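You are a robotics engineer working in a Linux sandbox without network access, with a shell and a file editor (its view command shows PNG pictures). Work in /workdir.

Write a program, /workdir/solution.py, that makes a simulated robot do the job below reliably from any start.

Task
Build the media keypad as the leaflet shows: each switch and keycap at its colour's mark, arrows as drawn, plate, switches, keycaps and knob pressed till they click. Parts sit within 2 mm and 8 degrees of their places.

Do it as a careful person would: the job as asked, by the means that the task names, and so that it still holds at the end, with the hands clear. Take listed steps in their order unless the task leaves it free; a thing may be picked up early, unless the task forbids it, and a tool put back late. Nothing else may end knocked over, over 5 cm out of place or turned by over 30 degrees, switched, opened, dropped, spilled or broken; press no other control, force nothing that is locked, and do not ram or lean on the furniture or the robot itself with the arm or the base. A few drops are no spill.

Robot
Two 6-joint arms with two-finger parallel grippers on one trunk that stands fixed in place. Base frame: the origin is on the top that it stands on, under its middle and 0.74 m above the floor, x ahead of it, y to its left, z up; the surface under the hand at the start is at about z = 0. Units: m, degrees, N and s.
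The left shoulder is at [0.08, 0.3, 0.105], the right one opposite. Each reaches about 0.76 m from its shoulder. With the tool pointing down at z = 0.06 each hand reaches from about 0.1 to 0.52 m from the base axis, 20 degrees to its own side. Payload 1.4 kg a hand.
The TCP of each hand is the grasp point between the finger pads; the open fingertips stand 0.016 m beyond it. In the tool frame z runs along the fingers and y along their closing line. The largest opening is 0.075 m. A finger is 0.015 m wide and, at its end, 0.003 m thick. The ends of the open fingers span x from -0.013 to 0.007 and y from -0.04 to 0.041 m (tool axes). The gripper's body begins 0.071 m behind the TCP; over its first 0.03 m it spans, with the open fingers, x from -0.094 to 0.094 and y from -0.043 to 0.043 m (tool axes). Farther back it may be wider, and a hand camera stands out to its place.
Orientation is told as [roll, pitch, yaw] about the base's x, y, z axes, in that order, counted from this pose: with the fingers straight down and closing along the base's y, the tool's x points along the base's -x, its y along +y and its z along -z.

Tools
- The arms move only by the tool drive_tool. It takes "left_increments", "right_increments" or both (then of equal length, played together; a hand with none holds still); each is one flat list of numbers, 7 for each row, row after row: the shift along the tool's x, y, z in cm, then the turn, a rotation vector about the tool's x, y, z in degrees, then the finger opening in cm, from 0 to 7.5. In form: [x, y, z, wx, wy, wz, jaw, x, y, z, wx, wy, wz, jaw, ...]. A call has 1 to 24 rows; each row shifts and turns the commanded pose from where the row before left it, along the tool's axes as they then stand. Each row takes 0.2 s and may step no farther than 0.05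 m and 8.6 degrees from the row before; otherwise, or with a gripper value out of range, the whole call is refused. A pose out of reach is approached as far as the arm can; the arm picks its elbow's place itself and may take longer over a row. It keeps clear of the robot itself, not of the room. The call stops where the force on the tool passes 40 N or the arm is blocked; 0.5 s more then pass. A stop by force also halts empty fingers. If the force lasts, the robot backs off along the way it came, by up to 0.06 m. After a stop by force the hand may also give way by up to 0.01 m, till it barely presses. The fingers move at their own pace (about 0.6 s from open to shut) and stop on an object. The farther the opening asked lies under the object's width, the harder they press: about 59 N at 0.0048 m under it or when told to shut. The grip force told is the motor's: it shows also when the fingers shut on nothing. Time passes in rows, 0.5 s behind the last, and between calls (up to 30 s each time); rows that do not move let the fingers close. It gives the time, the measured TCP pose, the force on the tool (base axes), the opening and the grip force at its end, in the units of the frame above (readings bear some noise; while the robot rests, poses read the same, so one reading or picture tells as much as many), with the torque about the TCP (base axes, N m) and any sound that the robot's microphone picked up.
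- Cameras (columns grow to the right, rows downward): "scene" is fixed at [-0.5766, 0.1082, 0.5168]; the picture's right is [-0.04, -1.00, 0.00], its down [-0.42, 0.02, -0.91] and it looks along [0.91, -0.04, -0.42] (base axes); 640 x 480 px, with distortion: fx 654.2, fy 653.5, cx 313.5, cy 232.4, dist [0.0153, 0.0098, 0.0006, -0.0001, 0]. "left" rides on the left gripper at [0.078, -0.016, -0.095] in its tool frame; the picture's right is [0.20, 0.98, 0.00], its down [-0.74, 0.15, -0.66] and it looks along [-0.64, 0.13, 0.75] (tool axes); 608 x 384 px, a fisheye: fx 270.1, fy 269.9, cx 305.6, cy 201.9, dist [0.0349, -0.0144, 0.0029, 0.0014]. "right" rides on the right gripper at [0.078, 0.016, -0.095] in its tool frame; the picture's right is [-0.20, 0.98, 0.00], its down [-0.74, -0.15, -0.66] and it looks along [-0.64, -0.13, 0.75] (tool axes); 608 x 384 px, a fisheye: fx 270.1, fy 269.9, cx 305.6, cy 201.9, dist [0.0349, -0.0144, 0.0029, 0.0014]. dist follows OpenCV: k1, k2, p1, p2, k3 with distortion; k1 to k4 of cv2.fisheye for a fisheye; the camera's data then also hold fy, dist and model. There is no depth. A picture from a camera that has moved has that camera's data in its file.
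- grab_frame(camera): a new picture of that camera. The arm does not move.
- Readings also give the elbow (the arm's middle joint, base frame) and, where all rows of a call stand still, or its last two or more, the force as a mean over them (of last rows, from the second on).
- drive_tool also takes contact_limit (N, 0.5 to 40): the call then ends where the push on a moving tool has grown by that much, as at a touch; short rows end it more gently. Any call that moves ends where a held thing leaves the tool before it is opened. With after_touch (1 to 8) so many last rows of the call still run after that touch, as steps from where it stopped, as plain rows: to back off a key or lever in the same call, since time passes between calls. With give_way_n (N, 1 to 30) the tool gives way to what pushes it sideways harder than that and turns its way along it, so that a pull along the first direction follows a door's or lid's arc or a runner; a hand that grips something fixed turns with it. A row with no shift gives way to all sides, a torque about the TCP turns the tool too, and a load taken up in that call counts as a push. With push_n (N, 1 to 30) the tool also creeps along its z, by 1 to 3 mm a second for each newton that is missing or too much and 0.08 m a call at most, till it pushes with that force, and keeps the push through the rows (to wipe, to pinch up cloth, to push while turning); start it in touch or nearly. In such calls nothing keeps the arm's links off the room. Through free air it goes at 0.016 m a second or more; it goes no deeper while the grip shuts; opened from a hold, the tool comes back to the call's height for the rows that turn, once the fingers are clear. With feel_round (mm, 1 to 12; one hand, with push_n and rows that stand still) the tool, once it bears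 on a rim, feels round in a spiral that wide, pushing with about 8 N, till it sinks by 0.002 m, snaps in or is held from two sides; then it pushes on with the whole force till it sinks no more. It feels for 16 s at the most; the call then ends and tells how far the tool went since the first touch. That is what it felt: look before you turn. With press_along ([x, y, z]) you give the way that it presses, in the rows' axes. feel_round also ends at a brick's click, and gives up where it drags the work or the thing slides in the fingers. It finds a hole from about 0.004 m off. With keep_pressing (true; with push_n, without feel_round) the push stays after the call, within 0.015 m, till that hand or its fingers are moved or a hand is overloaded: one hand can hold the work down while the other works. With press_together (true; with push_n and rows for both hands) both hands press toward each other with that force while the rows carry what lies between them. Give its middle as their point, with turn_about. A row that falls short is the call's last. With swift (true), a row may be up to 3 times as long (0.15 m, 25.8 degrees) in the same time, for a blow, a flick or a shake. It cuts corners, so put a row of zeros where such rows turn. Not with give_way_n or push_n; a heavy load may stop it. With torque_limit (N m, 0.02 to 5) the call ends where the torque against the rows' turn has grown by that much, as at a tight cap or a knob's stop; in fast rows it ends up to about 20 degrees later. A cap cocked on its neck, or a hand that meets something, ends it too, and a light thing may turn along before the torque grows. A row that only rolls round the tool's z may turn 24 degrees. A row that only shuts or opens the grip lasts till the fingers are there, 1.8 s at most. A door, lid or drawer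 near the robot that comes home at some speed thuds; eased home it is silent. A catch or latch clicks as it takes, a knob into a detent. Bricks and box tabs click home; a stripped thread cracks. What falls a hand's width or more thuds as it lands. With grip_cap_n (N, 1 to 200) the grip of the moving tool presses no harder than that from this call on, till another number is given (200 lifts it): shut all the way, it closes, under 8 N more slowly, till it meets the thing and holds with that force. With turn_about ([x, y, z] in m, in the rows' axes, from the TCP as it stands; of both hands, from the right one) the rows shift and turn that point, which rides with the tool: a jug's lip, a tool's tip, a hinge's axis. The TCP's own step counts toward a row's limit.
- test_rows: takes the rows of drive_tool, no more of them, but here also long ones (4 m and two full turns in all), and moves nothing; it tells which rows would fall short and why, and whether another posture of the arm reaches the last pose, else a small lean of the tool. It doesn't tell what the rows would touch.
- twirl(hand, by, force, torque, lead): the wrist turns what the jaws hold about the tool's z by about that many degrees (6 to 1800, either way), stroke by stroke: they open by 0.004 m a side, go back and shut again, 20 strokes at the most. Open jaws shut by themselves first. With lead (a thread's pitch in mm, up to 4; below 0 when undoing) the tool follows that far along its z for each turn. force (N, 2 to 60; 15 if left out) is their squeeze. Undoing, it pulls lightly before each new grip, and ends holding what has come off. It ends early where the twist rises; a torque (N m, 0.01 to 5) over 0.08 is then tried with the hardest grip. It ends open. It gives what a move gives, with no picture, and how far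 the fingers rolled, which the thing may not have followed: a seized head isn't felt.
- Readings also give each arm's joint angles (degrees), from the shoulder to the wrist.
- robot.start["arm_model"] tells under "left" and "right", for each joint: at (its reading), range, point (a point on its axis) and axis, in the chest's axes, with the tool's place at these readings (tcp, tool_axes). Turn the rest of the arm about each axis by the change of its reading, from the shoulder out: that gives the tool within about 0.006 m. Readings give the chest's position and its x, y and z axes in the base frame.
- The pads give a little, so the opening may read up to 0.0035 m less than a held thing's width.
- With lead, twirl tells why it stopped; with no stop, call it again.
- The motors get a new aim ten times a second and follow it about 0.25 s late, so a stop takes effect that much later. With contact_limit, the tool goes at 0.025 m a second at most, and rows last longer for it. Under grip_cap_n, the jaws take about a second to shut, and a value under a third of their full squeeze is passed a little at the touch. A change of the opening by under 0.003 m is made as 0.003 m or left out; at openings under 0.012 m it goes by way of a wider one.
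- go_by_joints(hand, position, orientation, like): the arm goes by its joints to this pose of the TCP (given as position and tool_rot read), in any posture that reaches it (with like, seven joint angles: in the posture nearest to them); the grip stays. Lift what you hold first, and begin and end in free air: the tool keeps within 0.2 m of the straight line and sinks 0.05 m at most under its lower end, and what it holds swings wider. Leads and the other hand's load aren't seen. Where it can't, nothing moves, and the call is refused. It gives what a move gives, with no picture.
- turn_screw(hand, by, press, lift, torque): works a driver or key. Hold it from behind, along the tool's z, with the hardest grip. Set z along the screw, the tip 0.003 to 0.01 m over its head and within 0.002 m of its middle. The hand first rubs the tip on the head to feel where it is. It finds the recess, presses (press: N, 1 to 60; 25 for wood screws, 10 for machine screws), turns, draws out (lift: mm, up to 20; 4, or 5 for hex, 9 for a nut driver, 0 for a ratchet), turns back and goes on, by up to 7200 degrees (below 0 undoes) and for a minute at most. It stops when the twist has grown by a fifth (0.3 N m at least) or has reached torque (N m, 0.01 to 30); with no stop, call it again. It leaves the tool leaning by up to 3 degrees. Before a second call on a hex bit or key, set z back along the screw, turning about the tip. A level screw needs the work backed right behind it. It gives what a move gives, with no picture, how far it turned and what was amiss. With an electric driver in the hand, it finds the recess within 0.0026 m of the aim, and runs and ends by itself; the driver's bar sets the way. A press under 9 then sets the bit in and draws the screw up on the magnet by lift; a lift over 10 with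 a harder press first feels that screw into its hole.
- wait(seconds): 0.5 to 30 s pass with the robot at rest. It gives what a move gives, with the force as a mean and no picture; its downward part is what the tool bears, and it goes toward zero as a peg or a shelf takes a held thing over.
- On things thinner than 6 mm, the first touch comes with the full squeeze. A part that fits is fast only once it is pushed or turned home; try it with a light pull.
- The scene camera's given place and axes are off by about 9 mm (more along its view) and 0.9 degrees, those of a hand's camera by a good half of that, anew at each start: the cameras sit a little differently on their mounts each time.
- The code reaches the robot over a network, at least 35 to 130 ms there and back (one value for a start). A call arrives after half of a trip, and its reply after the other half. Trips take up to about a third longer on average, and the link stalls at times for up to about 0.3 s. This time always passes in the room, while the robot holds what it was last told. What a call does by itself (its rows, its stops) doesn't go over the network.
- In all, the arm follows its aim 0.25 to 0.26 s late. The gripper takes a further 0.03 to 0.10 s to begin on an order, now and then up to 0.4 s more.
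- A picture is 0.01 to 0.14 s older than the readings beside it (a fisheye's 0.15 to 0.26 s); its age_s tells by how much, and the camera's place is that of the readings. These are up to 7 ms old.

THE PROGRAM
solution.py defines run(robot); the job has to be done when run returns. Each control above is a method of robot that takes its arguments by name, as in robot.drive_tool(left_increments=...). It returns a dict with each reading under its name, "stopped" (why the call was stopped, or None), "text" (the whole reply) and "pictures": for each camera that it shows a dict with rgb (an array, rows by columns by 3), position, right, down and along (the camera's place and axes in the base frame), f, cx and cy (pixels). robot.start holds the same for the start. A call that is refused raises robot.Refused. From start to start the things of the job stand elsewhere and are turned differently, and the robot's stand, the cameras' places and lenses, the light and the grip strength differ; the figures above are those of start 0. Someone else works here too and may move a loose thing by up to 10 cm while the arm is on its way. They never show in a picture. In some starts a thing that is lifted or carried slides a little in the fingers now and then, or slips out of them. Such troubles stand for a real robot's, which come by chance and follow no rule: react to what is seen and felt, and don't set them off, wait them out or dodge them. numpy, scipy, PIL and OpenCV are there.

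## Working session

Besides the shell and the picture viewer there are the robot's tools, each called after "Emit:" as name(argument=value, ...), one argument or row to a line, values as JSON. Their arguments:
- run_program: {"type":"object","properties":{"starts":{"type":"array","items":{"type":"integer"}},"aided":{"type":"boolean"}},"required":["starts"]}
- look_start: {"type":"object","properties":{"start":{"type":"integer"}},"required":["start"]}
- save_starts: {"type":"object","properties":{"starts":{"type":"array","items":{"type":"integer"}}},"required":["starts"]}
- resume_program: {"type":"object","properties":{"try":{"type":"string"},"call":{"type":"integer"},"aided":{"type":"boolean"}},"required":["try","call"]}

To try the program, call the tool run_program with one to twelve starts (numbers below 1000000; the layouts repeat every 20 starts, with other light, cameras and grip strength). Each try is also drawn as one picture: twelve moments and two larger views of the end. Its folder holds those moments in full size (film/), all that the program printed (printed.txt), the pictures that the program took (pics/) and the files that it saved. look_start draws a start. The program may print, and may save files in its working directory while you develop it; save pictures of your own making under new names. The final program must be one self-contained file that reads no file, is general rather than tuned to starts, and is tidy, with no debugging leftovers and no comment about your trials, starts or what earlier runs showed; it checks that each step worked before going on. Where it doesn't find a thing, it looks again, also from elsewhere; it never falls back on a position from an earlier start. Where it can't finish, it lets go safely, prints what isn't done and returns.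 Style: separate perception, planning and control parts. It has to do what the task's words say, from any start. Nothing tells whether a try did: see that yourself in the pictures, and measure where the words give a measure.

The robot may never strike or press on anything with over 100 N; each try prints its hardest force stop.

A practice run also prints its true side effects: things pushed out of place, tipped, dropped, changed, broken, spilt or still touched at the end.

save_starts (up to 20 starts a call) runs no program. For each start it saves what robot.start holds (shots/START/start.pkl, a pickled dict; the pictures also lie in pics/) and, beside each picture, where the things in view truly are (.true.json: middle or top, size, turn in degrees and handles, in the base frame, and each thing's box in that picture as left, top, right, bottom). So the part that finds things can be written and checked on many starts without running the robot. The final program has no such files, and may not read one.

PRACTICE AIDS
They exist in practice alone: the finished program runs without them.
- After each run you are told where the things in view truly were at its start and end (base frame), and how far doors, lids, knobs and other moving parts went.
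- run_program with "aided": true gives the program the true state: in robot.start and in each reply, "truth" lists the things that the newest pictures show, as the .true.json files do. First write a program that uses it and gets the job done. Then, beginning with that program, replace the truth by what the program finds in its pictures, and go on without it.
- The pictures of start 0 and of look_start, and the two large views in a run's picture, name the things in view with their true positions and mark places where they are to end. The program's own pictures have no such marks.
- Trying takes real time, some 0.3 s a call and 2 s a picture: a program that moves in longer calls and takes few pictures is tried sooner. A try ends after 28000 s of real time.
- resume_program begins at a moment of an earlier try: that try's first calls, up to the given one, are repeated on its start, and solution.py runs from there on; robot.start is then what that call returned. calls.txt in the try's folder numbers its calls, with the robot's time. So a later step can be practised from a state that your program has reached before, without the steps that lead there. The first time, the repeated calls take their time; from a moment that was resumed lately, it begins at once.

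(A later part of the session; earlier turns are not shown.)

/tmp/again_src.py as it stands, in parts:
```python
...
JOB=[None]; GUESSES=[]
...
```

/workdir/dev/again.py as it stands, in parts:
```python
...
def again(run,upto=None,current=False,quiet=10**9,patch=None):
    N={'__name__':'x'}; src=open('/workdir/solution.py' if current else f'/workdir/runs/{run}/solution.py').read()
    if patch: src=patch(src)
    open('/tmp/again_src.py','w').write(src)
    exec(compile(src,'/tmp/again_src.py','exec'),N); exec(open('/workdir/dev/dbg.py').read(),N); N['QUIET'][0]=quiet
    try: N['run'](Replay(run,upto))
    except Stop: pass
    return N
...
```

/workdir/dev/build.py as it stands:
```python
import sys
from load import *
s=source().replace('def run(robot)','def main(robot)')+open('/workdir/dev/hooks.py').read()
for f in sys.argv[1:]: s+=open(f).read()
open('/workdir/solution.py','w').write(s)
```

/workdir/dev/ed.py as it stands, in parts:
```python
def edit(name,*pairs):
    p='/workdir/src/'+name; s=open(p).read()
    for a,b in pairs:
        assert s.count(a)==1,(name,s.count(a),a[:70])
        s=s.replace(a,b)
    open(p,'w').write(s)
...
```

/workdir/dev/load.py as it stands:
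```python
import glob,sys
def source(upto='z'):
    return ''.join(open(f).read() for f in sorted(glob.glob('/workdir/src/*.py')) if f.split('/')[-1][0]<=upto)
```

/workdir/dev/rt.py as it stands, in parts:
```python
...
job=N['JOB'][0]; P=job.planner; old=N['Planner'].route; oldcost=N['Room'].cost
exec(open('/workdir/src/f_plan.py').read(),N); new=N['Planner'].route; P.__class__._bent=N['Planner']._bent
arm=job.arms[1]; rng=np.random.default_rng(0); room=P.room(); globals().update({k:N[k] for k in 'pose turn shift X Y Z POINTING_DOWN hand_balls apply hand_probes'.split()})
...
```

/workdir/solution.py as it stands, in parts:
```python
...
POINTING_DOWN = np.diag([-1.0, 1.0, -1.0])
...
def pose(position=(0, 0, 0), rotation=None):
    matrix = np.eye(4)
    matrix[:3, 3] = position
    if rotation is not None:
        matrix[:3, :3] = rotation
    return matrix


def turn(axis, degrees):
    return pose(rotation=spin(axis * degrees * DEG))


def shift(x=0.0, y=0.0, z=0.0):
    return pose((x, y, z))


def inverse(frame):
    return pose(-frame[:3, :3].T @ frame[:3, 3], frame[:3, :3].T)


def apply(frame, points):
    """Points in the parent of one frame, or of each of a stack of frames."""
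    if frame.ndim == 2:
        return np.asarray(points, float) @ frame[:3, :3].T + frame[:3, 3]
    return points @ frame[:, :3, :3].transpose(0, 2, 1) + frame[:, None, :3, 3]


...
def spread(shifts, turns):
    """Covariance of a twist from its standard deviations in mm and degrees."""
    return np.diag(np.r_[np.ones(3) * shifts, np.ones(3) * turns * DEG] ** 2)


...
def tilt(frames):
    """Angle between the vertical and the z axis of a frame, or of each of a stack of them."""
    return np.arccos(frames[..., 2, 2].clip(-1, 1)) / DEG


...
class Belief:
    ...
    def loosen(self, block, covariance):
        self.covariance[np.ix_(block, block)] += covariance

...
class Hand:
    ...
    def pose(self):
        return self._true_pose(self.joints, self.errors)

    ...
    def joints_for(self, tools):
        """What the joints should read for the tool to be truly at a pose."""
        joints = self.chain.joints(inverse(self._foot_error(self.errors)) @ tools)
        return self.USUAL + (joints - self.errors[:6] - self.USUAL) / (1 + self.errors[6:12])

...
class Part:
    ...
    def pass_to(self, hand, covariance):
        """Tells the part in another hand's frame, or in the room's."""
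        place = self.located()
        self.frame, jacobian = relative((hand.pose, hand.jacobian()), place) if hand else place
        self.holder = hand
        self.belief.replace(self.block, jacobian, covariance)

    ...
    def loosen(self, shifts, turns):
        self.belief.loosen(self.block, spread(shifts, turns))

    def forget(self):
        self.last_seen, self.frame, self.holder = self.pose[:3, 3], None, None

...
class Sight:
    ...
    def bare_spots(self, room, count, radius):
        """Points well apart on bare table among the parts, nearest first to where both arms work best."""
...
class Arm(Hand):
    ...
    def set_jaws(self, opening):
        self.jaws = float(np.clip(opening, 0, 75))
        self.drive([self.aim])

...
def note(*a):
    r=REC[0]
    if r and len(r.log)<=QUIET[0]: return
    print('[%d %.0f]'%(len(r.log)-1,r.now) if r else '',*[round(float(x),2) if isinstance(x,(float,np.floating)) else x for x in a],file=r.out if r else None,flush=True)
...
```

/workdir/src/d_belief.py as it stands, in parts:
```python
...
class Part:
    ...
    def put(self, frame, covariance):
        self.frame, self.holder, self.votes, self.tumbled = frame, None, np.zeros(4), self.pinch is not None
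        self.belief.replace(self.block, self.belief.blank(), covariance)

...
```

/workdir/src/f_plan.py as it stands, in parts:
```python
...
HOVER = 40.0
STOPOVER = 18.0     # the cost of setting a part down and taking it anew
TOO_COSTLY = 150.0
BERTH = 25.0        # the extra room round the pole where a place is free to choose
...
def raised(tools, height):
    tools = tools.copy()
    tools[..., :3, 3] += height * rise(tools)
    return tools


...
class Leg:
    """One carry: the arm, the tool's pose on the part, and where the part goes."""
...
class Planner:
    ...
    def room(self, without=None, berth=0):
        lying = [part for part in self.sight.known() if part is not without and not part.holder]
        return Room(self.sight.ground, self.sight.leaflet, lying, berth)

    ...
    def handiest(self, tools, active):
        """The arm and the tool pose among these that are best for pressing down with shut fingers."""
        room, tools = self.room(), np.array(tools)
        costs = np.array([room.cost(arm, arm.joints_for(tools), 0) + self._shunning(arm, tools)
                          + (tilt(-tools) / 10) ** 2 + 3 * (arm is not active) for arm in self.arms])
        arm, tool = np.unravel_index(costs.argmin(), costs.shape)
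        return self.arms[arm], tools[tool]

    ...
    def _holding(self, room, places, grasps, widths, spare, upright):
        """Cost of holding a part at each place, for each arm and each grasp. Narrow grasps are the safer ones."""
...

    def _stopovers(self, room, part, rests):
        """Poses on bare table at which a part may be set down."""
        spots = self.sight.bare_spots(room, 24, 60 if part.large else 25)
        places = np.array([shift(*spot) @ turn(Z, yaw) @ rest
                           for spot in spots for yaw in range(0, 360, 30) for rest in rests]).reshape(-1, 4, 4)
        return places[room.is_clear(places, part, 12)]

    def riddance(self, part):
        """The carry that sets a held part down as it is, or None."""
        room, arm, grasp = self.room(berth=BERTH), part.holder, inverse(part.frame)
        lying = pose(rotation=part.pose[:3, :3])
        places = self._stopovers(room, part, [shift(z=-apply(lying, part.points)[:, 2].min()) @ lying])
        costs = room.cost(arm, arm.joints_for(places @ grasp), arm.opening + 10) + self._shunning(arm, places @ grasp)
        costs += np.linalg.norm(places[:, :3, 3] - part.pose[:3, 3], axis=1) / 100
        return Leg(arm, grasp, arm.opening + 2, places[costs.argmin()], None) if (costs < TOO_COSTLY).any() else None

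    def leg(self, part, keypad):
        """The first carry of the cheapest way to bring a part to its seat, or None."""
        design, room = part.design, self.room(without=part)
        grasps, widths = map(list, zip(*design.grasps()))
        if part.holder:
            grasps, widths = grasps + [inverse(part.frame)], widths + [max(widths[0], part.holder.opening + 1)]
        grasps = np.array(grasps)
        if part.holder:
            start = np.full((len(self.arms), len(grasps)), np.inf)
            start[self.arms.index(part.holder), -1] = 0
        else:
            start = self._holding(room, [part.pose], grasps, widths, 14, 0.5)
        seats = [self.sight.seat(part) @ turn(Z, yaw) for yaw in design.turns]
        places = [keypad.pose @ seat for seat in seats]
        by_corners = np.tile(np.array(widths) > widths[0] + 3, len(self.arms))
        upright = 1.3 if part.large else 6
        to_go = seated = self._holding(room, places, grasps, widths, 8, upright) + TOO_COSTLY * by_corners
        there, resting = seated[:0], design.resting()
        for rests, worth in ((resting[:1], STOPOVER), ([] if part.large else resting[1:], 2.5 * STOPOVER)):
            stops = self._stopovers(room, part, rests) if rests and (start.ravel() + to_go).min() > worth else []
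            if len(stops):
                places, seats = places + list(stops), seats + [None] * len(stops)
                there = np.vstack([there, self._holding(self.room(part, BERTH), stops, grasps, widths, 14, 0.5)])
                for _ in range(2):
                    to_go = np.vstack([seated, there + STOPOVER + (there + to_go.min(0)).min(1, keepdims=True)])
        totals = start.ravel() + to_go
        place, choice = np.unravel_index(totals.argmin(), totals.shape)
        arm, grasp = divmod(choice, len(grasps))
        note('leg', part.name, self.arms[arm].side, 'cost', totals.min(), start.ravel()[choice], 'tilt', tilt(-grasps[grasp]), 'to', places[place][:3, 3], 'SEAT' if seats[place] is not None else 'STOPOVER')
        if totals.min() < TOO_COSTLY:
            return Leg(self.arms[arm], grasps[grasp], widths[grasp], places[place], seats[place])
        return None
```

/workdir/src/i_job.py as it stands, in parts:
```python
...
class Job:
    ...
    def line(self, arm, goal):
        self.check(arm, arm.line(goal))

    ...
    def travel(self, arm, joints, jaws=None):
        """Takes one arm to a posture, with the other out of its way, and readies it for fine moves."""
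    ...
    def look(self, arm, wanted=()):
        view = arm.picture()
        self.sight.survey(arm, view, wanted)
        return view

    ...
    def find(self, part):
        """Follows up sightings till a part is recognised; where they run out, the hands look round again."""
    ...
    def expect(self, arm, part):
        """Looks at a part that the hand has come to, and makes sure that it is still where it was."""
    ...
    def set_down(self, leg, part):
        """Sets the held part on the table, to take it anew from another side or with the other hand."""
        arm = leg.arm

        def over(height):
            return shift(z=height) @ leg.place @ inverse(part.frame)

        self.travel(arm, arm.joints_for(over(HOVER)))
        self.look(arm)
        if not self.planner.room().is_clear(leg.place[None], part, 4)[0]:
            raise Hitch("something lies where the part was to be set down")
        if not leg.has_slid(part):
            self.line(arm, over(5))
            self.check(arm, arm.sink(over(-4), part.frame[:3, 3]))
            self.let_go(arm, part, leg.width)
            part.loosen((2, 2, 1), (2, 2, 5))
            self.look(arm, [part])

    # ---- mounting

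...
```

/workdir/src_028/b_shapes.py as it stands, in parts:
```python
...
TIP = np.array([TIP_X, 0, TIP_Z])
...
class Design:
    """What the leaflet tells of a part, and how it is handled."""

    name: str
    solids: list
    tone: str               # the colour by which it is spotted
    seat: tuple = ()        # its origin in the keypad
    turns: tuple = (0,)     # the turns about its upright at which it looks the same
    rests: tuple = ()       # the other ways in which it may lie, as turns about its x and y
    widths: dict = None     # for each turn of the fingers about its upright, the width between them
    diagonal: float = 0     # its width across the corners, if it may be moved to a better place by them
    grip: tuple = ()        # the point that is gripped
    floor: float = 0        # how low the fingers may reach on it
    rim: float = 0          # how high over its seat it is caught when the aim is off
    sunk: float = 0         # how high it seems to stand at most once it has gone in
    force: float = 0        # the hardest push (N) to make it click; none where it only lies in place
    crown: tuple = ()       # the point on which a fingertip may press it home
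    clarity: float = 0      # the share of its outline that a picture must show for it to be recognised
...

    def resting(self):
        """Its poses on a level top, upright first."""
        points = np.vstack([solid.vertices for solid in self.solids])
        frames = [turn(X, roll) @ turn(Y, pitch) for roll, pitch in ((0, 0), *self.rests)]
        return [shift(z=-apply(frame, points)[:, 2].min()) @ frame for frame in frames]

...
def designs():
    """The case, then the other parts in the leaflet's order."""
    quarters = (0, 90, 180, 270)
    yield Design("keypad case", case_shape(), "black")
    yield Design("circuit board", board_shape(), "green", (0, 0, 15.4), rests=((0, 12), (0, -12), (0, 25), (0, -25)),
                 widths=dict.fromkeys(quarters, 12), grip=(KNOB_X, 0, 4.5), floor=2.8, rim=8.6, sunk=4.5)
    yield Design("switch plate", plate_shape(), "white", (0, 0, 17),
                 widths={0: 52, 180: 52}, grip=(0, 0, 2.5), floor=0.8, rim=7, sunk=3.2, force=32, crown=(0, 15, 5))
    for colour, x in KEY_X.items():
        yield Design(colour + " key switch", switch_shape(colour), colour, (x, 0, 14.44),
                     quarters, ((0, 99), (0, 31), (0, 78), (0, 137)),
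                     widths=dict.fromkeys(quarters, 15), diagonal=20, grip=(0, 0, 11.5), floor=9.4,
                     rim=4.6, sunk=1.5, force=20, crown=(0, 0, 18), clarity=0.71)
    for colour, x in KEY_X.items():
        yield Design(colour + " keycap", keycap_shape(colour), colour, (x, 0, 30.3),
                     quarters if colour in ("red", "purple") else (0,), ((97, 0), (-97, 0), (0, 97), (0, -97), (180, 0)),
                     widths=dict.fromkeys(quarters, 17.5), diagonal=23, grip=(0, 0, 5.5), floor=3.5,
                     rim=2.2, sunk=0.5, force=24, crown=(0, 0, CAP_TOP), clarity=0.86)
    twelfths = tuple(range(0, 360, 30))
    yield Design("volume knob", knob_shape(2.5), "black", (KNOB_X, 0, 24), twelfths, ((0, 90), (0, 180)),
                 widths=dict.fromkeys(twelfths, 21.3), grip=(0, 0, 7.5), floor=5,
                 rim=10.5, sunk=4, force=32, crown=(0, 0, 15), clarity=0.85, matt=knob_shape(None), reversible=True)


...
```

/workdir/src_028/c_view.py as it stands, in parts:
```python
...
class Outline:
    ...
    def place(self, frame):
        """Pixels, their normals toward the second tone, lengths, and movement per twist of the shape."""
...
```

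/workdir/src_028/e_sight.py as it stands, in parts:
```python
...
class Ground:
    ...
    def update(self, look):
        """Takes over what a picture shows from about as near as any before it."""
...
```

```bash
cd /workdir; for s in 142 143 144 145; do echo == $s; grep -h "leg .*keycap" runs/029_start$s/notes.txt | sed 's/  */ /g; s/key switch/sw/; s/keycap/cap/' | cut -c1-130 | head -9; done
```

```text
== 142
[1054 1348] leg red cap left cost 0.0 0.0 tilt 0.0 to [290.59 193.6 30.84] SEAT
[1077 1372] leg red cap left cost 0.42 0.0 tilt 2.46 to [290.72 193.15 30.85] SEAT
[1098 1399] leg red cap left cost 182.05 6.45 tilt 135.0 to [ 310. -100. 8.98] STOPOVER
[1102 1407] leg red cap right cost 184.42 8.81 tilt 135.0 to [250. 30. 8.98] STOPOVER
[1117 1428] leg red cap right cost 181.83 6.23 tilt 135.0 to [250. 30. 8.98] STOPOVER
[1121 1436] leg red cap left cost 172.9 0.36 tilt 105.0 to [300. 0. 8.98] STOPOVER
[1136 1458] leg red cap right cost 179.95 4.35 tilt 135.0 to [250. 40. 8.98] STOPOVER
[1140 1466] leg red cap right cost 182.73 7.13 tilt 135.0 to [ 270. -130. 8.98] STOPOVER
[1155 1488] leg red cap right cost 180.68 5.07 tilt 135.0 to [250. 50. 8.98] STOPOVER
== 143
[1042 1369] leg red cap left cost 0.0 0.0 tilt 0.0 to [239.25 257.23 30.49] SEAT
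[1059 1387] leg red cap left cost 0.66 0.0 tilt 1.63 to [239.87 256.88 30.49] SEAT
[1080 1413] leg red cap left cost 179.05 6.51 tilt 105.0 to [350. 70. 8.98] STOPOVER
[1084 1422] leg red cap left cost 175.35 1.78 tilt 120.0 to [300. 50. 8.98] STOPOVER
[1103 1450] leg red cap left cost 0.01 0.01 tilt 0.0 to [239.84 256.67 30.44] SEAT
[1119 1467] leg red cap left cost 0.63 0.0 tilt 1.03 to [239.83 256.58 30.44] SEAT
[1144 1493] leg yellow cap left cost 4.79 3.39 tilt 0.0 to [260.63 246.38 30.43] SEAT
[1161 1514] leg yellow cap left cost 1.92 0.0 tilt 2.63 to [260.64 246.36 30.42] SEAT
[1170 1528] leg yellow cap left cost 25.0 3.6 tilt 30.0 to [300. 100. 0.] STOPOVER
== 144
[830 1037] leg red cap left cost 0.1 0.0 tilt 0.0 to [428.81 160.23 30.44] SEAT
[847 1055] leg red cap left cost 0.79 0.0 tilt 2.29 to [428.88 160.27 30.44] SEAT
[869 1084] leg red cap left cost 2.92 2.82 tilt 0.0 to [428.99 160.29 30.43] SEAT
[890 1108] leg red cap left cost 0.58 0.0 tilt 0.6 to [429.01 160.34 30.43] SEAT
[914 1134] leg yellow cap left cost 20.91 1.5 tilt 0.0 to [320. 160. 0.] STOPOVER
[930 1151] leg yellow cap left cost 19.72 0.0 tilt 2.45 to [320. 160. 0.] STOPOVER
[942 1169] leg yellow cap left cost 1.41 0.0 tilt 0.0 to [413.5 176.59 30.39] SEAT
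[963 1194] leg yellow cap left cost 2.04 0.0 tilt 1.65 to [413.33 176.38 30.4 ] SEAT
[984 1223] leg yellow cap left cost 182.26 5.25 tilt 135.0 to [200. 0. 8.98] STOPOVER
== 145
[1092 1362] leg red cap right cost 0.0 0.0 tilt 0.0 to [ 413.73 -161.46 31.27] SEAT
[1114 1386] leg red cap right cost 0.78 0.0 tilt 2.11 to [ 413.75 -161.44 31.28] SEAT
[1139 1420] leg red cap left cost 156.4 132.76 tilt 45.0 to [ 300. -100. 0.] STOPOVER
[1147 1435] leg red cap left cost 156.36 132.71 tilt 45.0 to [ 300. -100. 0.] STOPOVER
[1166 1466] leg red cap right cost 199.62 1.51 tilt 180.0 to [300. 0. 10.98] STOPOVER
[1170 1473] leg red cap right cost 199.9 1.79 tilt 180.0 to [300. 0. 10.98] STOPOVER
[1185 1495] leg red cap right cost 180.22 4.0 tilt 135.0 to [ 300. -100. 8.98] STOPOVER
[1189 1503] leg red cap right cost 180.67 4.44 tilt 135.0 to [ 300. -100. 8.98] STOPOVER
[1204 1525] leg red cap right cost 180.71 4.49 tilt 135.0 to [ 300. -100. 8.98] STOPOVER
```

```bash
cd /workdir; cp src_028/*.py src/; cd dev; cat > t_e.py <<'E'
from ed import *
edit('b_shapes.py',
("""    widths: dict = None     # for each""","""    tips: tuple = ()        # the leans, told alike, from which it falls back upright when it is let go
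    widths: dict = None     # for each"""),
('''    def resting(self):
        """Its poses on a level top, upright first."""
        points = np.vstack([solid.vertices for solid in self.solids])
        frames = [turn(X, roll) @ turn(Y, pitch) for roll, pitch in ((0, 0), *self.rests)]
''','''    def resting(self, leans=()):
        """Its poses on a level top: upright, at any such leans, and as it may lie."""
        points = np.vstack([solid.vertices for solid in self.solids])
        frames = [turn(X, roll) @ turn(Y, pitch) for roll, pitch in ((0, 0), *leans, *self.rests)]
'''),
('''    quarters = (0, 90, 180, 270)
''','''    quarters, sides = (0, 90, 180, 270), np.array([(1, 0), (-1, 0), (0, 1), (0, -1)])
'''),
("((97, 0), (-97, 0), (0, 97), (0, -97), (180, 0)),","(*102 * sides, (180, 0)), tuple(35 * sides),"),
("twelfths, ((0, 90), (0, 180)),","twelfths, ((0, 90), (0, 180)), ((0, 25),),"))
edit('f_plan.py',
('''    def _stopovers(self, room, part, rests):
        """Poses on bare table at which a part may be set down."""
        spots = self.sight.bare_spots(room, 24, 60 if part.large else 25)
        places = np.array([shift(*spot) @ turn(Z, yaw) @ rest
                           for spot in spots for yaw in range(0, 360, 30) for rest in rests]).reshape(-1, 4, 4)
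''','''    def _stopovers(self, room, part, rest):
        """Poses on bare table at which a part may be set down."""
        spots = self.sight.bare_spots(room, 24, 60 if part.large else 25)
        places = np.array([shift(*spot) @ turn(Z, yaw) @ rest for spot in spots for yaw in range(0, 360, 30)]).reshape(-1, 4, 4)
'''),
("self._stopovers(room, part, [shift(z=-apply(lying, part.points)[:, 2].min()) @ lying])","self._stopovers(room, part, shift(z=-apply(lying, part.points)[:, 2].min()) @ lying)"),
('''    def leg(self, part, keypad):
''','''    def _rescue(self, room, part, worth):
        """A pinch from above on whatever a hemmed-in part turns to the fingers, if one costs less than it is worth."""
        options = []
        for yaw in range(0, 360, 15):
            points = apply(turn(Z, -yaw) @ part.pose, part.points)
            middle, width = (points.min(0) + points.max(0)) / 2, np.ptp(points[:, 1])
            ways = np.array(list(itertools.product((0, -3, 3, -6, 6), range(-30, 31, 15))))
            grasps = np.array([inverse(part.pose) @ turn(Z, yaw) @ pose(middle + (aside, 0, -2.5), POINTING_DOWN)
                               @ turn(Y, pitch) @ shift(*-TIP) for aside, pitch in ways])
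            costs = self._holding(room, [part.pose], grasps, np.full(len(ways), width), 14, 0.5).reshape(2, -1)
            costs += np.abs(ways[:, 0]) / 2 + width / 4
            arm, grasp = np.unravel_index(costs.argmin(), costs.shape)
            options.append((costs.min(), Leg(self.arms[arm], grasps[grasp], width, part.pose, None)))
        cost, leg = min(options, key=lambda option: option[0])
        note('rescue', part.name, leg.arm.side, cost, worth, leg.width)
        return leg if cost < min(worth, TOO_COSTLY / 2) else None

    def leg(self, part, keypad):
'''),
('''            start = self._holding(room, [part.pose], grasps, widths, 14, 0.5)
''','''            start = self._holding(room, [part.pose], grasps, widths, 14, 0.5)
            rescue = not part.large and start.min() > 2 * STOPOVER and self._rescue(room, part, start.min() - STOPOVER)
            if rescue:
                return rescue
'''),
('''        there, resting = seated[:0], design.resting()
        for rests, worth in ((resting[:1], STOPOVER), ([] if part.large else resting[1:], 2.5 * STOPOVER)):
            stops = self._stopovers(room, part, rests) if rests and (start.ravel() + to_go).min() > worth else []
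            if len(stops):
                places, seats = places + list(stops), seats + [None] * len(stops)
                there = np.vstack([there, self._holding(self.room(part, BERTH), stops, grasps, widths, 14, 0.5)])
''','''        there, room.berth = seated[:0], BERTH
        for index, rest in enumerate(design.resting(design.tips)[:1 if part.large else None]):
            worth = STOPOVER * (2.5 if index else 1)
            stops = self._stopovers(room, part, rest) if (start.ravel() + to_go).min() > worth else []
            if len(stops):
                places, seats = places + list(stops), seats + [None] * len(stops)
                there = np.vstack([there, self._holding(room, stops, grasps, widths, 14, 0.5)])
'''))
edit('i_job.py',
('''            part.loosen((2, 2, 1), (2, 2, 5))
''','''            part.loosen((2, 2, 1), (2, 2, 5))
            if part.design.tips and 10 < tilt(leg.place) < 45:
                part.forget()
'''))
E
python t_e.py
cat > test_drag.py <<'E'

_insert=Job.insert; DONE=set(); RNG=np.random.default_rng(5)
def herd(self,part):
    self.find(part)
    p=(inverse(self.keypad.pose)@part.pose@pose(part.points.mean(0)))[:3,3]; s=np.sign(p[1])
    note('LIES',part.name,p,tilt(part.pose))
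    if abs(p[1])<37 or abs(p[0])>80 or abs(p[1])>110: return
    start=self.keypad.pose@shift(p[0],p[1]+s*19,2.5)
    poses=[start@turn(Z,yaw)@pose(rotation=POINTING_DOWN)@shift(*-TIP) for yaw in (0,180)]
    arm,tool=self.planner.handiest(poses,self.active)
    self.travel(arm,arm.joints_for(shift(z=40)@tool),0); self.look(arm)
    p=(inverse(self.keypad.pose)@part.pose@pose(part.points.mean(0)))[:3,3]
    axes=pose(rotation=tool[:3,:3])
    at=lambda y,z: pose(apply(self.keypad.pose,(p[0],y,z)))@axes@shift(*-TIP)
    self.line(arm,at(p[1]+s*19,3)); self.line(arm,at(s*(26+16),3)); self.line(arm,at(s*(26+24),3))
    part.forget(); part.last_seen=apply(self.keypad.pose,(p[0],s*35,5)); arm.line(raised(arm.pose,HOVER)); self.look(arm)
    self.find(part)
    note('HERDED',part.name,(inverse(self.keypad.pose)@part.pose@pose(part.points.mean(0)))[:3,3],tilt(part.pose))
def insert(self,leg,part):
    if part.large or part.name in DONE: return _insert(self,leg,part)
    DONE.add(part.name); arm=leg.arm
    seat=leg.seat.copy(); side=RNG.choice([-1,1])
    def over(h,dy): return self.keypad.pose@shift(0,dy,h)@seat@inverse(part.frame)
    self.travel(arm,arm.joints_for(over(HOVER,0))); self.expect(arm,self.keypad)
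    dy=side*(RNG.uniform(30,34) if 'switch' in part.name else RNG.uniform(28,32))
    self.line(arm,over(20,dy)); self.line(arm,over(7 if 'switch' in part.name else -4 if 'cap' in part.name else 1,dy))
    arm.set_jaws(leg.width+8); note('DROPPED',part.name,dy)
    part.pass_to(None,spread(5,5)); part.forget()
    arm.line(raised(arm.pose,HOVER)); self.look(arm)
    with contextlib.suppress(Hitch): herd(self,part)
Job.insert=insert
E
python build.py test_drag.py; cd ..; python -c "
import solution as s
for d in s.designs(): print(d.name,[round(float(s.tilt(f))) for f in d.resting(d.tips)], d.force)"
```

```text
keypad case [0] 0
circuit board [0, 12, 12, 25, 25] 0
switch plate [0] 32
red key switch [0, 99, 31, 78, 137] 20
yellow key switch [0, 99, 31, 78, 137] 20
green key switch [0, 99, 31, 78, 137] 20
blue key switch [0, 99, 31, 78, 137] 20
purple key switch [0, 99, 31, 78, 137] 20
red keycap [0, 35, 35, 35, 35, 102, 102, 102, 102, 180] 24
yellow keycap [0, 35, 35, 35, 35, 102, 102, 102, 102, 180] 24
green keycap [0, 35, 35, 35, 35, 102, 102, 102, 102, 180] 24
blue keycap [0, 35, 35, 35, 35, 102, 102, 102, 102, 180] 24
purple keycap [0, 35, 35, 35, 35, 102, 102, 102, 102, 180] 24
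volume knob [0, 25, 90, 180] 32
```

```bash
cd /workdir/dev; cat again.py; timeout 550 python again.py 028_start166 2>&1 | grep -v "fit \|guess\|route\|press\|arrow" | tail -8 | cut -c1-200
```

```text
"""replays a recorded run offline: again(run, upto, current=False, quiet=0) -> namespace"""
import pickle,sys,os,cv2,numpy as np
class Stop(BaseException): pass
class Replay:
    offline=True
    class Refused(Exception): pass
    def __init__(s,run,upto=None):
        s.L=pickle.load(open(f'/workdir/runs/{run}/rec.pkl','rb')); s.k=0; s.upto=upto or len(s.L)-1; s.start=s.get(0)
    def get(s,k):
        d=dict(s.L[k][2])
        if d.get('pictures'): d['pictures']={c:{**p,'rgb':cv2.imdecode(p['rgb'],-1)} for c,p in d['pictures'].items()}
        return d
    def __getattr__(s,name):
        def call(**kw):
            s.k+=1
            if s.k>s.upto: raise Stop()
            if s.L[s.k][0]!=name: print('DIVERGED at',s.k,name,s.L[s.k][0]); raise Stop()
            if 'refused' in s.L[s.k][2]: raise s.Refused(s.L[s.k][2]['refused'])
            return s.get(s.k)
        return call
def again(run,upto=None,current=False,quiet=10**9,patch=None):
    N={'__name__':'x'}; src=open('/workdir/solution.py' if current else f'/workdir/runs/{run}/solution.py').read()
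    if patch: src=patch(src)
    open('/tmp/again_src.py','w').write(src)
    exec(compile(src,'/tmp/again_src.py','exec'),N); exec(open('/workdir/dev/dbg.py').read(),N); N['QUIET'][0]=quiet
    try: N['run'](Replay(run,upto))
    except Stop: pass
    return N
def sheet(N,picks,half=(150,100),s=2,cols=3,out='/workdir/v/a.png',dots=True):
    ims=[]
    for k,pat in picks:
        F=[f for f in N['FITS'] if f[0]==k]; mine=[f for f in F if pat in f[1]]
        if not mine: print('no fit',k,pat); continue
        v=mine[0][2]; u,w=v.project(N['apply'](mine[0][3].pose,[0,0,8])).astype(int).clip(0,(607,383))
        im=N['show'](v,[f[3] for f in (F if dots=='all' else mine)] if dots else [],s,(u-half[0],w-half[1],u+half[0],w+half[1])); cv2.putText(im,f'{k} {mine[0][1]} {mine[0][3].support:.2f}',(3,14),0,.5,(0,255,255),1); ims.append(im)
    N['tile'](ims,out,cols)
if __name__=='__main__':
    picks=eval(sys.argv[2]); N=again(sys.argv[1],max(k for k,_ in picks)); sheet(N,picks,**eval('dict(%s)'%(sys.argv[3] if len(sys.argv)>3 else '')))
Traceback (most recent call last):
  File "/workdir/dev/again.py", line 38, in <module>
    picks=eval(sys.argv[2]); N=again(sys.argv[1],max(k for k,_ in picks)); sheet(N,picks,**eval('dict(%s)'%(sys.argv[3] if len(sys.argv)>3 else '')))
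               ~~~~~~~~^^^
IndexError: list index out of range
```

```bash
cd /workdir/dev; python build.py; cat > t_a.py <<'E'
from again import *
import time,resource
N=again('028_start166',404,current=True,quiet=385)
globals().update({k:v for k,v in N.items() if not k.startswith('__')})
job=JOB[0]; QUIET[0]=0
for name in ('red keycap','blue keycap','volume knob','purple key switch'):
    part=next(p for p in job.parts if p.name==name)
    for rest in part.design.resting()[1:]:
      for yaw in (20,):
        part.put(shift(280,180,0)@turn(Z,yaw)@rest,spread(1,1)); t=time.time()
        leg=job.planner.leg(part,job.keypad)
        print('   from',round(float(tilt(rest))),'to',leg and round(float(tilt(leg.place))),'lean',leg and (round(float(tilt(-part.pose@leg.grasp))),round(float(tilt(-leg.place@leg.grasp)))),'%.1fs'%(time.time()-t))
    part.forget()
print(resource.getrusage(0).ru_maxrss/1e3)
E
timeout 560 python t_a.py 2>&1 | grep -v "fit \|guess\|route\|press\|arrow" | tail -50 | cut -c1-160
```

```text
DIVERGED at 151 drive_tool grab_frame
DIVERGED at 154 drive_tool grab_frame
cpu 30 calls 153
[152 199] leg red keycap left cost 26.28 1.77 tilt 75.0 to [270.   230.     5.18] STOPOVER
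   from 102 to 35 lean (27, 40) 1.1s
[152 199] leg red keycap left cost 26.13 1.62 tilt 75.0 to [270.   230.     5.18] STOPOVER
   from 102 to 35 lean (27, 40) 1.6s
[152 199] leg red keycap left cost 26.93 2.42 tilt 75.0 to [270.   230.     5.18] STOPOVER
   from 102 to 35 lean (27, 40) 2.0s
[152 199] leg red keycap left cost 26.13 1.62 tilt 75.0 to [270.   230.     5.18] STOPOVER
   from 102 to 35 lean (27, 40) 2.5s
[152 199] leg red keycap left cost 51.05 4.5 tilt 135.0 to [300.     0.     9.81] STOPOVER
   from 180 to 102 lean (45, 33) 3.3s
[152 199] leg blue keycap left cost 26.07 1.77 tilt 75.0 to [270.   230.     5.18] STOPOVER
   from 102 to 35 lean (27, 40) 1.1s
[152 199] leg blue keycap left cost 25.91 1.62 tilt 75.0 to [270.   230.     5.18] STOPOVER
   from 102 to 35 lean (27, 40) 1.5s
[152 199] leg blue keycap left cost 26.9 2.42 tilt 75.0 to [300.     0.     5.18] STOPOVER
   from 102 to 35 lean (27, 40) 2.0s
[152 199] leg blue keycap left cost 26.02 1.62 tilt 75.0 to [270.   230.     5.18] STOPOVER
   from 102 to 35 lean (27, 40) 2.3s
[152 199] leg blue keycap left cost 50.83 4.5 tilt 135.0 to [300.     0.     9.81] STOPOVER
   from 180 to 102 lean (45, 33) 3.0s
[152 199] leg volume knob left cost 25.37 3.25 tilt 60.0 to [300.     0.     4.53] STOPOVER
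   from 90 to 25 lean (30, 35) 1.8s
[152 199] leg volume knob left cost 69.13 0.0 tilt 180.0 to [300.    0.   14.9] STOPOVER
   from 180 to 180 lean (0, 0) 3.0s
[152 199] leg purple key switch left cost 26.46 2.01 tilt 75.0 to [260.   120.     1.03] STOPOVER
   from 99 to 31 lean (24, 44) 1.1s
[152 199] leg purple key switch left cost 3.22 3.2 tilt 0.0 to [372.07 117.11  14.92] SEAT
   from 31 to 1 lean (31, 1) 0.0s
[152 199] leg purple key switch left cost 26.12 3.6 tilt 45.0 to [300.   0.   0.] STOPOVER
   from 78 to 0 lean (33, 45) 0.6s
[152 199] leg purple key switch left cost 45.02 0.64 tilt 120.0 to [300.     0.     8.88] STOPOVER
   from 137 to 99 lean (17, 21) 1.6s
649.88
```

```bash
cd /workdir/dev; python build.py test_drag.py
```

```text
(no output)
```

Emit:
run_program(
  starts=[142,144,145,147],
  aided=true,
)

```text
start 142: the program ran to its end; ended at 1989 s after 1430 calls; force stops 0; side effects: none; picture: runs/030_start142/film.png
truly, at the start (base frame, m): keypad case middle [0.318, 0.135, 0.012], turned -65.0 degrees; circuit board middle [0.336, 0.31, 0.012], turned 143.0 degrees; switch plate middle [0.504, 0.28, 0.016], turned -135.0 degrees; red key switch middle [0.22, -0.182, 0.009], turned -47.0 degrees; yellow key switch middle [0.19, 0.129, 0.009], turned 38.0 degrees; green key switch middle [0.104, -0.149, 0.009], turned -38.0 degrees; blue key switch middle [0.137, 0.055, 0.009], turned 112.0 degrees; purple key switch middle [0.306, 0.026, 0.009], turned 98.0 degrees; red keycap middle [0.156, 0.193, 0.006], turned 26.0 degrees; yellow keycap middle [0.168, 0.022, 0.006], turned -165.0 degrees; green keycap middle [0.127, 0.258, 0.006], turned 11.0 degrees; blue keycap middle [0.015, -0.137, 0.006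], turned -109.0 degrees; purple keycap middle [0.067, -0.031, 0.006], turned -131.0 degrees; volume knob middle [0.268, -0.078, 0.008], turned -50.0 degrees; board rest middle [0.428, 0.339, 0.007], turned -105.0 degrees; plate rest middle [0.504, 0.28, 0.007], turned -135.0 degrees
truly, at the end (base frame, m): keypad case middle [0.316, 0.132, 0.012], turned -63.0 degrees; circuit board middle [0.315, 0.131, 0.025], turned -63.0 degrees; switch plate middle [0.316, 0.132, 0.019], turned -63.0 degrees; yellow key switch middle [0.297, 0.168, 0.023], turned 117.0 degrees; green key switch middle [0.307, 0.148, 0.023], turned 27.0 degrees; blue key switch middle [0.318, 0.127, 0.023], turned -64.0 degrees; purple key switch middle [0.328, 0.107, 0.023], turned 117.0 degrees; red keycap middle [0.287, 0.189, 0.034], turned -63.0 degrees; yellow keycap middle [0.303, 0.026, 0.009], turned 150.0 degrees; green keycap middle [0.127, 0.258, 0.006], turned 11.0 degrees; blue keycap middle [0.015, -0.137, 0.006], turned -109.0 degrees; purple keycap middle [0.067, -0.031, 0.006], turned -131.0 degrees; volume knob middle [0.268, -0.078, 0.008], turned -50.0 degrees; computer mouse middle [0.272, -0.421, 0.019], turned -120.0 degrees; board rest middle [0.428, 0.338, 0.007], turned -105.0 degrees; switch holder middle [0.162, -0.05, 0.004], turned -135.0 degrees
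Trying again: the red key switch does not lie as it did.
Trying again: the hand does not get down to the blue key switch.
Trying again: the hand does not get down to the yellow keycap.
Trying again: the yellow keycap does not lie as it did.
Trying again: the yellow keycap does not lie as it did.
Trying again: the hand does not get down to the yellow keycap.
Trying again: the yellow keycap does not lie as it did.
Trying again: the yellow keycap does not lie as it did.
Trying again: the yellow keycap does not lie as it did.
Trying again: the yellow keycap does not lie as it did.
Trying again: the hand does not get down to the yellow keycap.
Trying again: the yellow keycap does not lie as it did.
Trying again: the yellow keycap does not lie as it did.
Trying again: the yellow keycap does not lie as it did.
Trying again: the yellow keycap does not lie as it did.
Trying again: the yellow keycap does not lie as it did.
Trying again: the yellow keycap does not lie as it did.
Trying again: the yellow keycap does not lie as it did.
Trying again: the yellow keycap does not lie as it did.
Trying again: the yellow keycap does not lie as it did.
Trying again: the yellow keycap does not lie as it did.
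Trying again: the yellow keycap does not lie as it did.
Trying again: the yellow keycap does not lie as it did.
Trying again: the yellow keycap does not lie as it did.
Not finished: the yellow keycap could not be mounted; the yellow keycap is not mounted; the green keycap is not mounted; the blue keycap is not mounted; the purple keycap is not mounted; the volume knob is not mounted.
cpu 303 calls 1431

start 144: the program ran to its end; ended at 2807 s after 2170 calls; force stops 0; side effects: none; picture: runs/030_start144/film.png
truly, at the start (base frame, m): keypad case middle [0.385, 0.205, 0.012], turned 134.0 degrees; circuit board middle [0.335, 0.335, 0.01], turned -175.0 degrees; switch plate middle [0.358, 0.474, 0.016], turned -76.0 degrees; red key switch middle [0.358, 0.08, 0.009], turned -97.0 degrees; yellow key switch middle [0.188, 0.248, 0.009], turned -153.0 degrees; green key switch middle [0.393, 0.008, 0.009], turned -172.0 degrees; blue key switch middle [0.296, 0.041, 0.014], turned -89.0 degrees; purple key switch middle [0.297, 0.007, 0.014], turned -89.0 degrees; red keycap middle [0.161, 0.194, 0.006], turned 107.0 degrees; yellow keycap middle [0.175, -0.03, 0.006], turned -123.0 degrees; green keycap middle [0.097, 0.145, 0.006], turned 100.0 degrees; blue keycap middle [0.121, 0.05, 0.006], turned -105.0 degrees; purple keycap middle [0.275, 0.15, 0.006], turned 51.0 degrees; volume knob middle [0.428, 0.07, 0.008], turned 34.0 degrees; plate rest middle [0.358, 0.474, 0.007], turned -76.0 degrees; leaflet middle [0.626, 0.204, 0.133], turned -88.0 degrees
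truly, at the end (base frame, m): keypad case middle [0.384, 0.205, 0.012], turned 130.0 degrees; circuit board middle [0.384, 0.205, 0.025], turned 130.0 degrees; switch plate middle [0.384, 0.205, 0.019], turned 130.0 degrees; red key switch middle [0.426, 0.156, 0.023], turned -140.0 degrees; yellow key switch middle [0.411, 0.174, 0.023], turned 40.0 degrees; green key switch middle [0.396, 0.191, 0.023], turned -50.0 degrees; blue key switch middle [0.381, 0.209, 0.023], turned -140.0 degrees; purple key switch middle [0.366, 0.226, 0.023], turned 40.0 degrees; red keycap middle [0.426, 0.156, 0.034], turned 131.0 degrees; yellow keycap middle [0.411, 0.174, 0.034], turned 131.0 degrees; green keycap middle [0.396, 0.191, 0.034], turned 131.0 degrees; blue keycap middle [0.381, 0.209, 0.034], turned 130.0 degrees; purple keycap middle [0.366, 0.226, 0.034], turned 41.0 degrees; volume knob middle [0.346, 0.249, 0.031], turned 25.0 degrees; board rest middle [0.23, 0.459, 0.007], turned -90.0 degrees; plate rest middle [0.358, 0.474, 0.007], turned -76.0 degrees
Trying again: the red key switch does not lie as it did.
Trying again: the green key switch does not lie as it did.
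Trying again: the fingers did not close on the purple key switch as they should.
Trying again: the green keycap does not lie as it did.
Trying again: the green keycap does not lie as it did.
Trying again: the volume knob does not go in.
Trying again: the hand does not get down to the volume knob.
The keypad is built.
cpu 328 calls 2171

start 145: the program ran to its end; ended at 3431 s after 2612 calls; force stops 0; side effects: none; picture: runs/030_start145/film.png
truly, at the start (base frame, m): keypad case middle [0.352, -0.171, 0.012], turned -170.0 degrees; circuit board middle [0.144, -0.01, 0.01], turned 97.0 degrees; switch plate middle [0.378, 0.053, 0.016], turned -102.0 degrees; red key switch middle [0.356, -0.352, 0.009], turned 93.0 degrees; yellow key switch middle [0.208, -0.151, 0.009], turned -159.0 degrees; green key switch middle [0.14, -0.328, 0.009], turned 170.0 degrees; blue key switch middle [0.3, -0.337, 0.014], turned -90.0 degrees; purple key switch middle [0.148, -0.201, 0.009], turned 84.0 degrees; red keycap middle [0.134, -0.153, 0.006], turned -154.0 degrees; yellow keycap middle [0.158, -0.437, 0.006], turned -117.0 degrees; green keycap middle [0.23, -0.107, 0.006], turned 158.0 degrees; blue keycap middle [0.348, -0.396, 0.006], turned -64.0 degrees; purple keycap middle [0.224, -0.354, 0.006], turned 112.0 degrees; volume knob middle [0.442, -0.306, 0.008], turned 175.0 degrees; switch holder middle [0.3, -0.371, 0.004], turned -90.0 degrees; headphones middle [0.63, 0.284, 0.037], turned -102.0 degrees
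truly, at the end (base frame, m): keypad case middle [0.352, -0.169, 0.012], turned -176.0 degrees; circuit board middle [0.351, -0.169, 0.025], turned -177.0 degrees; switch plate middle [0.352, -0.169, 0.019], turned -177.0 degrees; red key switch middle [0.416, -0.166, 0.023], turned 3.0 degrees; yellow key switch middle [0.393, -0.167, 0.023], turned 3.0 degrees; green key switch middle [0.37, -0.168, 0.023], turned 3.0 degrees; blue key switch middle [0.347, -0.17, 0.023], turned -177.0 degrees; purple key switch middle [0.324, -0.171, 0.023], turned 3.0 degrees; red keycap middle [0.416, -0.166, 0.034], turned 93.0 degrees; yellow keycap middle [0.393, -0.167, 0.034], turned -179.0 degrees; green keycap middle [0.37, -0.168, 0.034], turned -178.0 degrees; blue keycap middle [0.347, -0.17, 0.034], turned -178.0 degrees; purple keycap middle [0.324, -0.171, 0.034], turned -88.0 degrees; volume knob middle [0.293, -0.173, 0.031], turned -5.0 degrees; switch holder middle [0.299, -0.371, 0.004], turned -89.0 degrees; board rest middle [0.23, 0.059, 0.007], turned -90.0 degrees
Trying again: the purple key switch does not lie as it did.
Trying again: the purple key switch has turned in the fingers.
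Trying again: the red keycap does not lie as it did.
Trying again: the red keycap does not lie as it did.
Trying again: the red keycap does not lie as it did.
Trying again: the hand does not get down to the red keycap.
Trying again: the fingers did not close on the red keycap as they should.
Trying again: the red keycap does not lie as it did.
Trying again: the red keycap does not lie as it did.
Trying again: the red keycap does not lie as it did.
Trying again: the red keycap does not lie as it did.
Trying again: the red keycap does not lie as it did.
Trying again: the red keycap does not lie as it did.
Trying again: the red keycap does not lie as it did.
Trying again: the red keycap does not lie as it did.
Trying again: the red keycap does not lie as it did.
Trying again: the fingers did not close on the yellow keycap as they should.
Trying again: the fingers did not close on the yellow keycap as they should.
Trying again: the fingers did not close on the yellow keycap as they should.
Trying again: the yellow keycap does not lie as it did.
Trying again: the yellow keycap does not lie as it did.
Trying again: the yellow keycap does not lie as it did.
Trying again: the yellow keycap does not lie as it did.
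Trying again: the yellow keycap does not lie as it did.
Trying again: the yellow keycap does not lie as it did.
Trying again: the yellow keycap does not lie as it did.
Trying again: the yellow keycap does not lie as it did.
Trying again: the yellow keycap does not lie as it did.
Trying again: the volume knob does not go in.
The keypad is built.
cpu 513 calls 2613

start 147: the program ran to its end; ended at 3833 s after 2797 calls; force stops 0; side effects: none; picture: runs/030_start147/film.png
truly, at the start (base frame, m): keypad case middle [0.413, -0.042, 0.012], turned 115.0 degrees; circuit board middle [0.167, 0.445, 0.01], turned -43.0 degrees; switch plate middle [0.371, 0.341, 0.016], turned -69.0 degrees; red key switch middle [0.381, 0.08, 0.009], turned 136.0 degrees; yellow key switch middle [0.378, 0.146, 0.009], turned -20.0 degrees; green key switch middle [0.228, 0.052, 0.009], turned 36.0 degrees; blue key switch middle [0.163, 0.118, 0.009], turned -136.0 degrees; purple key switch middle [0.26, 0.087, 0.009], turned -84.0 degrees; red keycap middle [0.182, 0.052, 0.006], turned -46.0 degrees; yellow keycap middle [0.19, -0.025, 0.006], turned -96.0 degrees; green keycap middle [0.277, 0.302, 0.006], turned -49.0 degrees; blue keycap middle [0.232, -0.025, 0.006], turned -80.0 degrees; purple keycap middle [0.091, 0.105, 0.006], turned -76.0 degrees; volume knob middle [0.296, 0.164, 0.008], turned -44.0 degrees; plate rest middle [0.371, 0.341, 0.007], turned -69.0 degrees; leaflet middle [0.6, 0.315, 0.133], turned -84.0 degrees
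truly, at the end (base frame, m): keypad case middle [0.413, -0.04, 0.012], turned 115.0 degrees; circuit board middle [0.413, -0.041, 0.025], turned 115.0 degrees; switch plate middle [0.413, -0.04, 0.019], turned 115.0 degrees; red key switch middle [0.44, -0.098, 0.023], turned -65.0 degrees; yellow key switch middle [0.431, -0.077, 0.023], turned -156.0 degrees; green key switch middle [0.421, -0.056, 0.023], turned -155.0 degrees; blue key switch middle [0.411, -0.035, 0.023], turned 25.0 degrees; purple key switch middle [0.401, -0.015, 0.023], turned -154.0 degrees; red keycap middle [0.44, -0.098, 0.034], turned -155.0 degrees; yellow keycap middle [0.431, -0.077, 0.034], turned 114.0 degrees; green keycap middle [0.421, -0.056, 0.034], turned 115.0 degrees; blue keycap middle [0.411, -0.035, 0.034], turned 115.0 degrees; purple keycap middle [0.401, -0.015, 0.034], turned 114.0 degrees; volume knob middle [0.388, 0.012, 0.031], turned -8.0 degrees; plate rest middle [0.371, 0.341, 0.007], turned -69.0 degrees; board rest middle [0.226, 0.533, 0.007], turned -76.0 degrees
Trying again: the circuit board does not lie as it did.
Trying again: the hand does not get down to the red key switch.
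Trying again: something lies where the part was to be set down.
Trying again: the red key switch has turned in the fingers.
Trying again: the red keycap does not lie as it did.
Trying again: the red keycap does not lie as it did.
Trying again: the hand does not get down to the yellow keycap.
Trying again: the yellow keycap does not lie as it did.
Trying again: the yellow keycap does not lie as it did.
Trying again: the yellow keycap does not lie as it did.
Trying again: the yellow keycap does not lie as it did.
Trying again: the yellow keycap does not lie as it did.
Trying again: the hand does not get down to the purple keycap.
Trying again: the volume knob has turned in the fingers.
Trying again: the volume knob does not go in.
Trying again: the volume knob does not lie as it did.
Trying again: the volume knob does not lie as it did.
The keypad is built.
cpu 432 calls 2798
```

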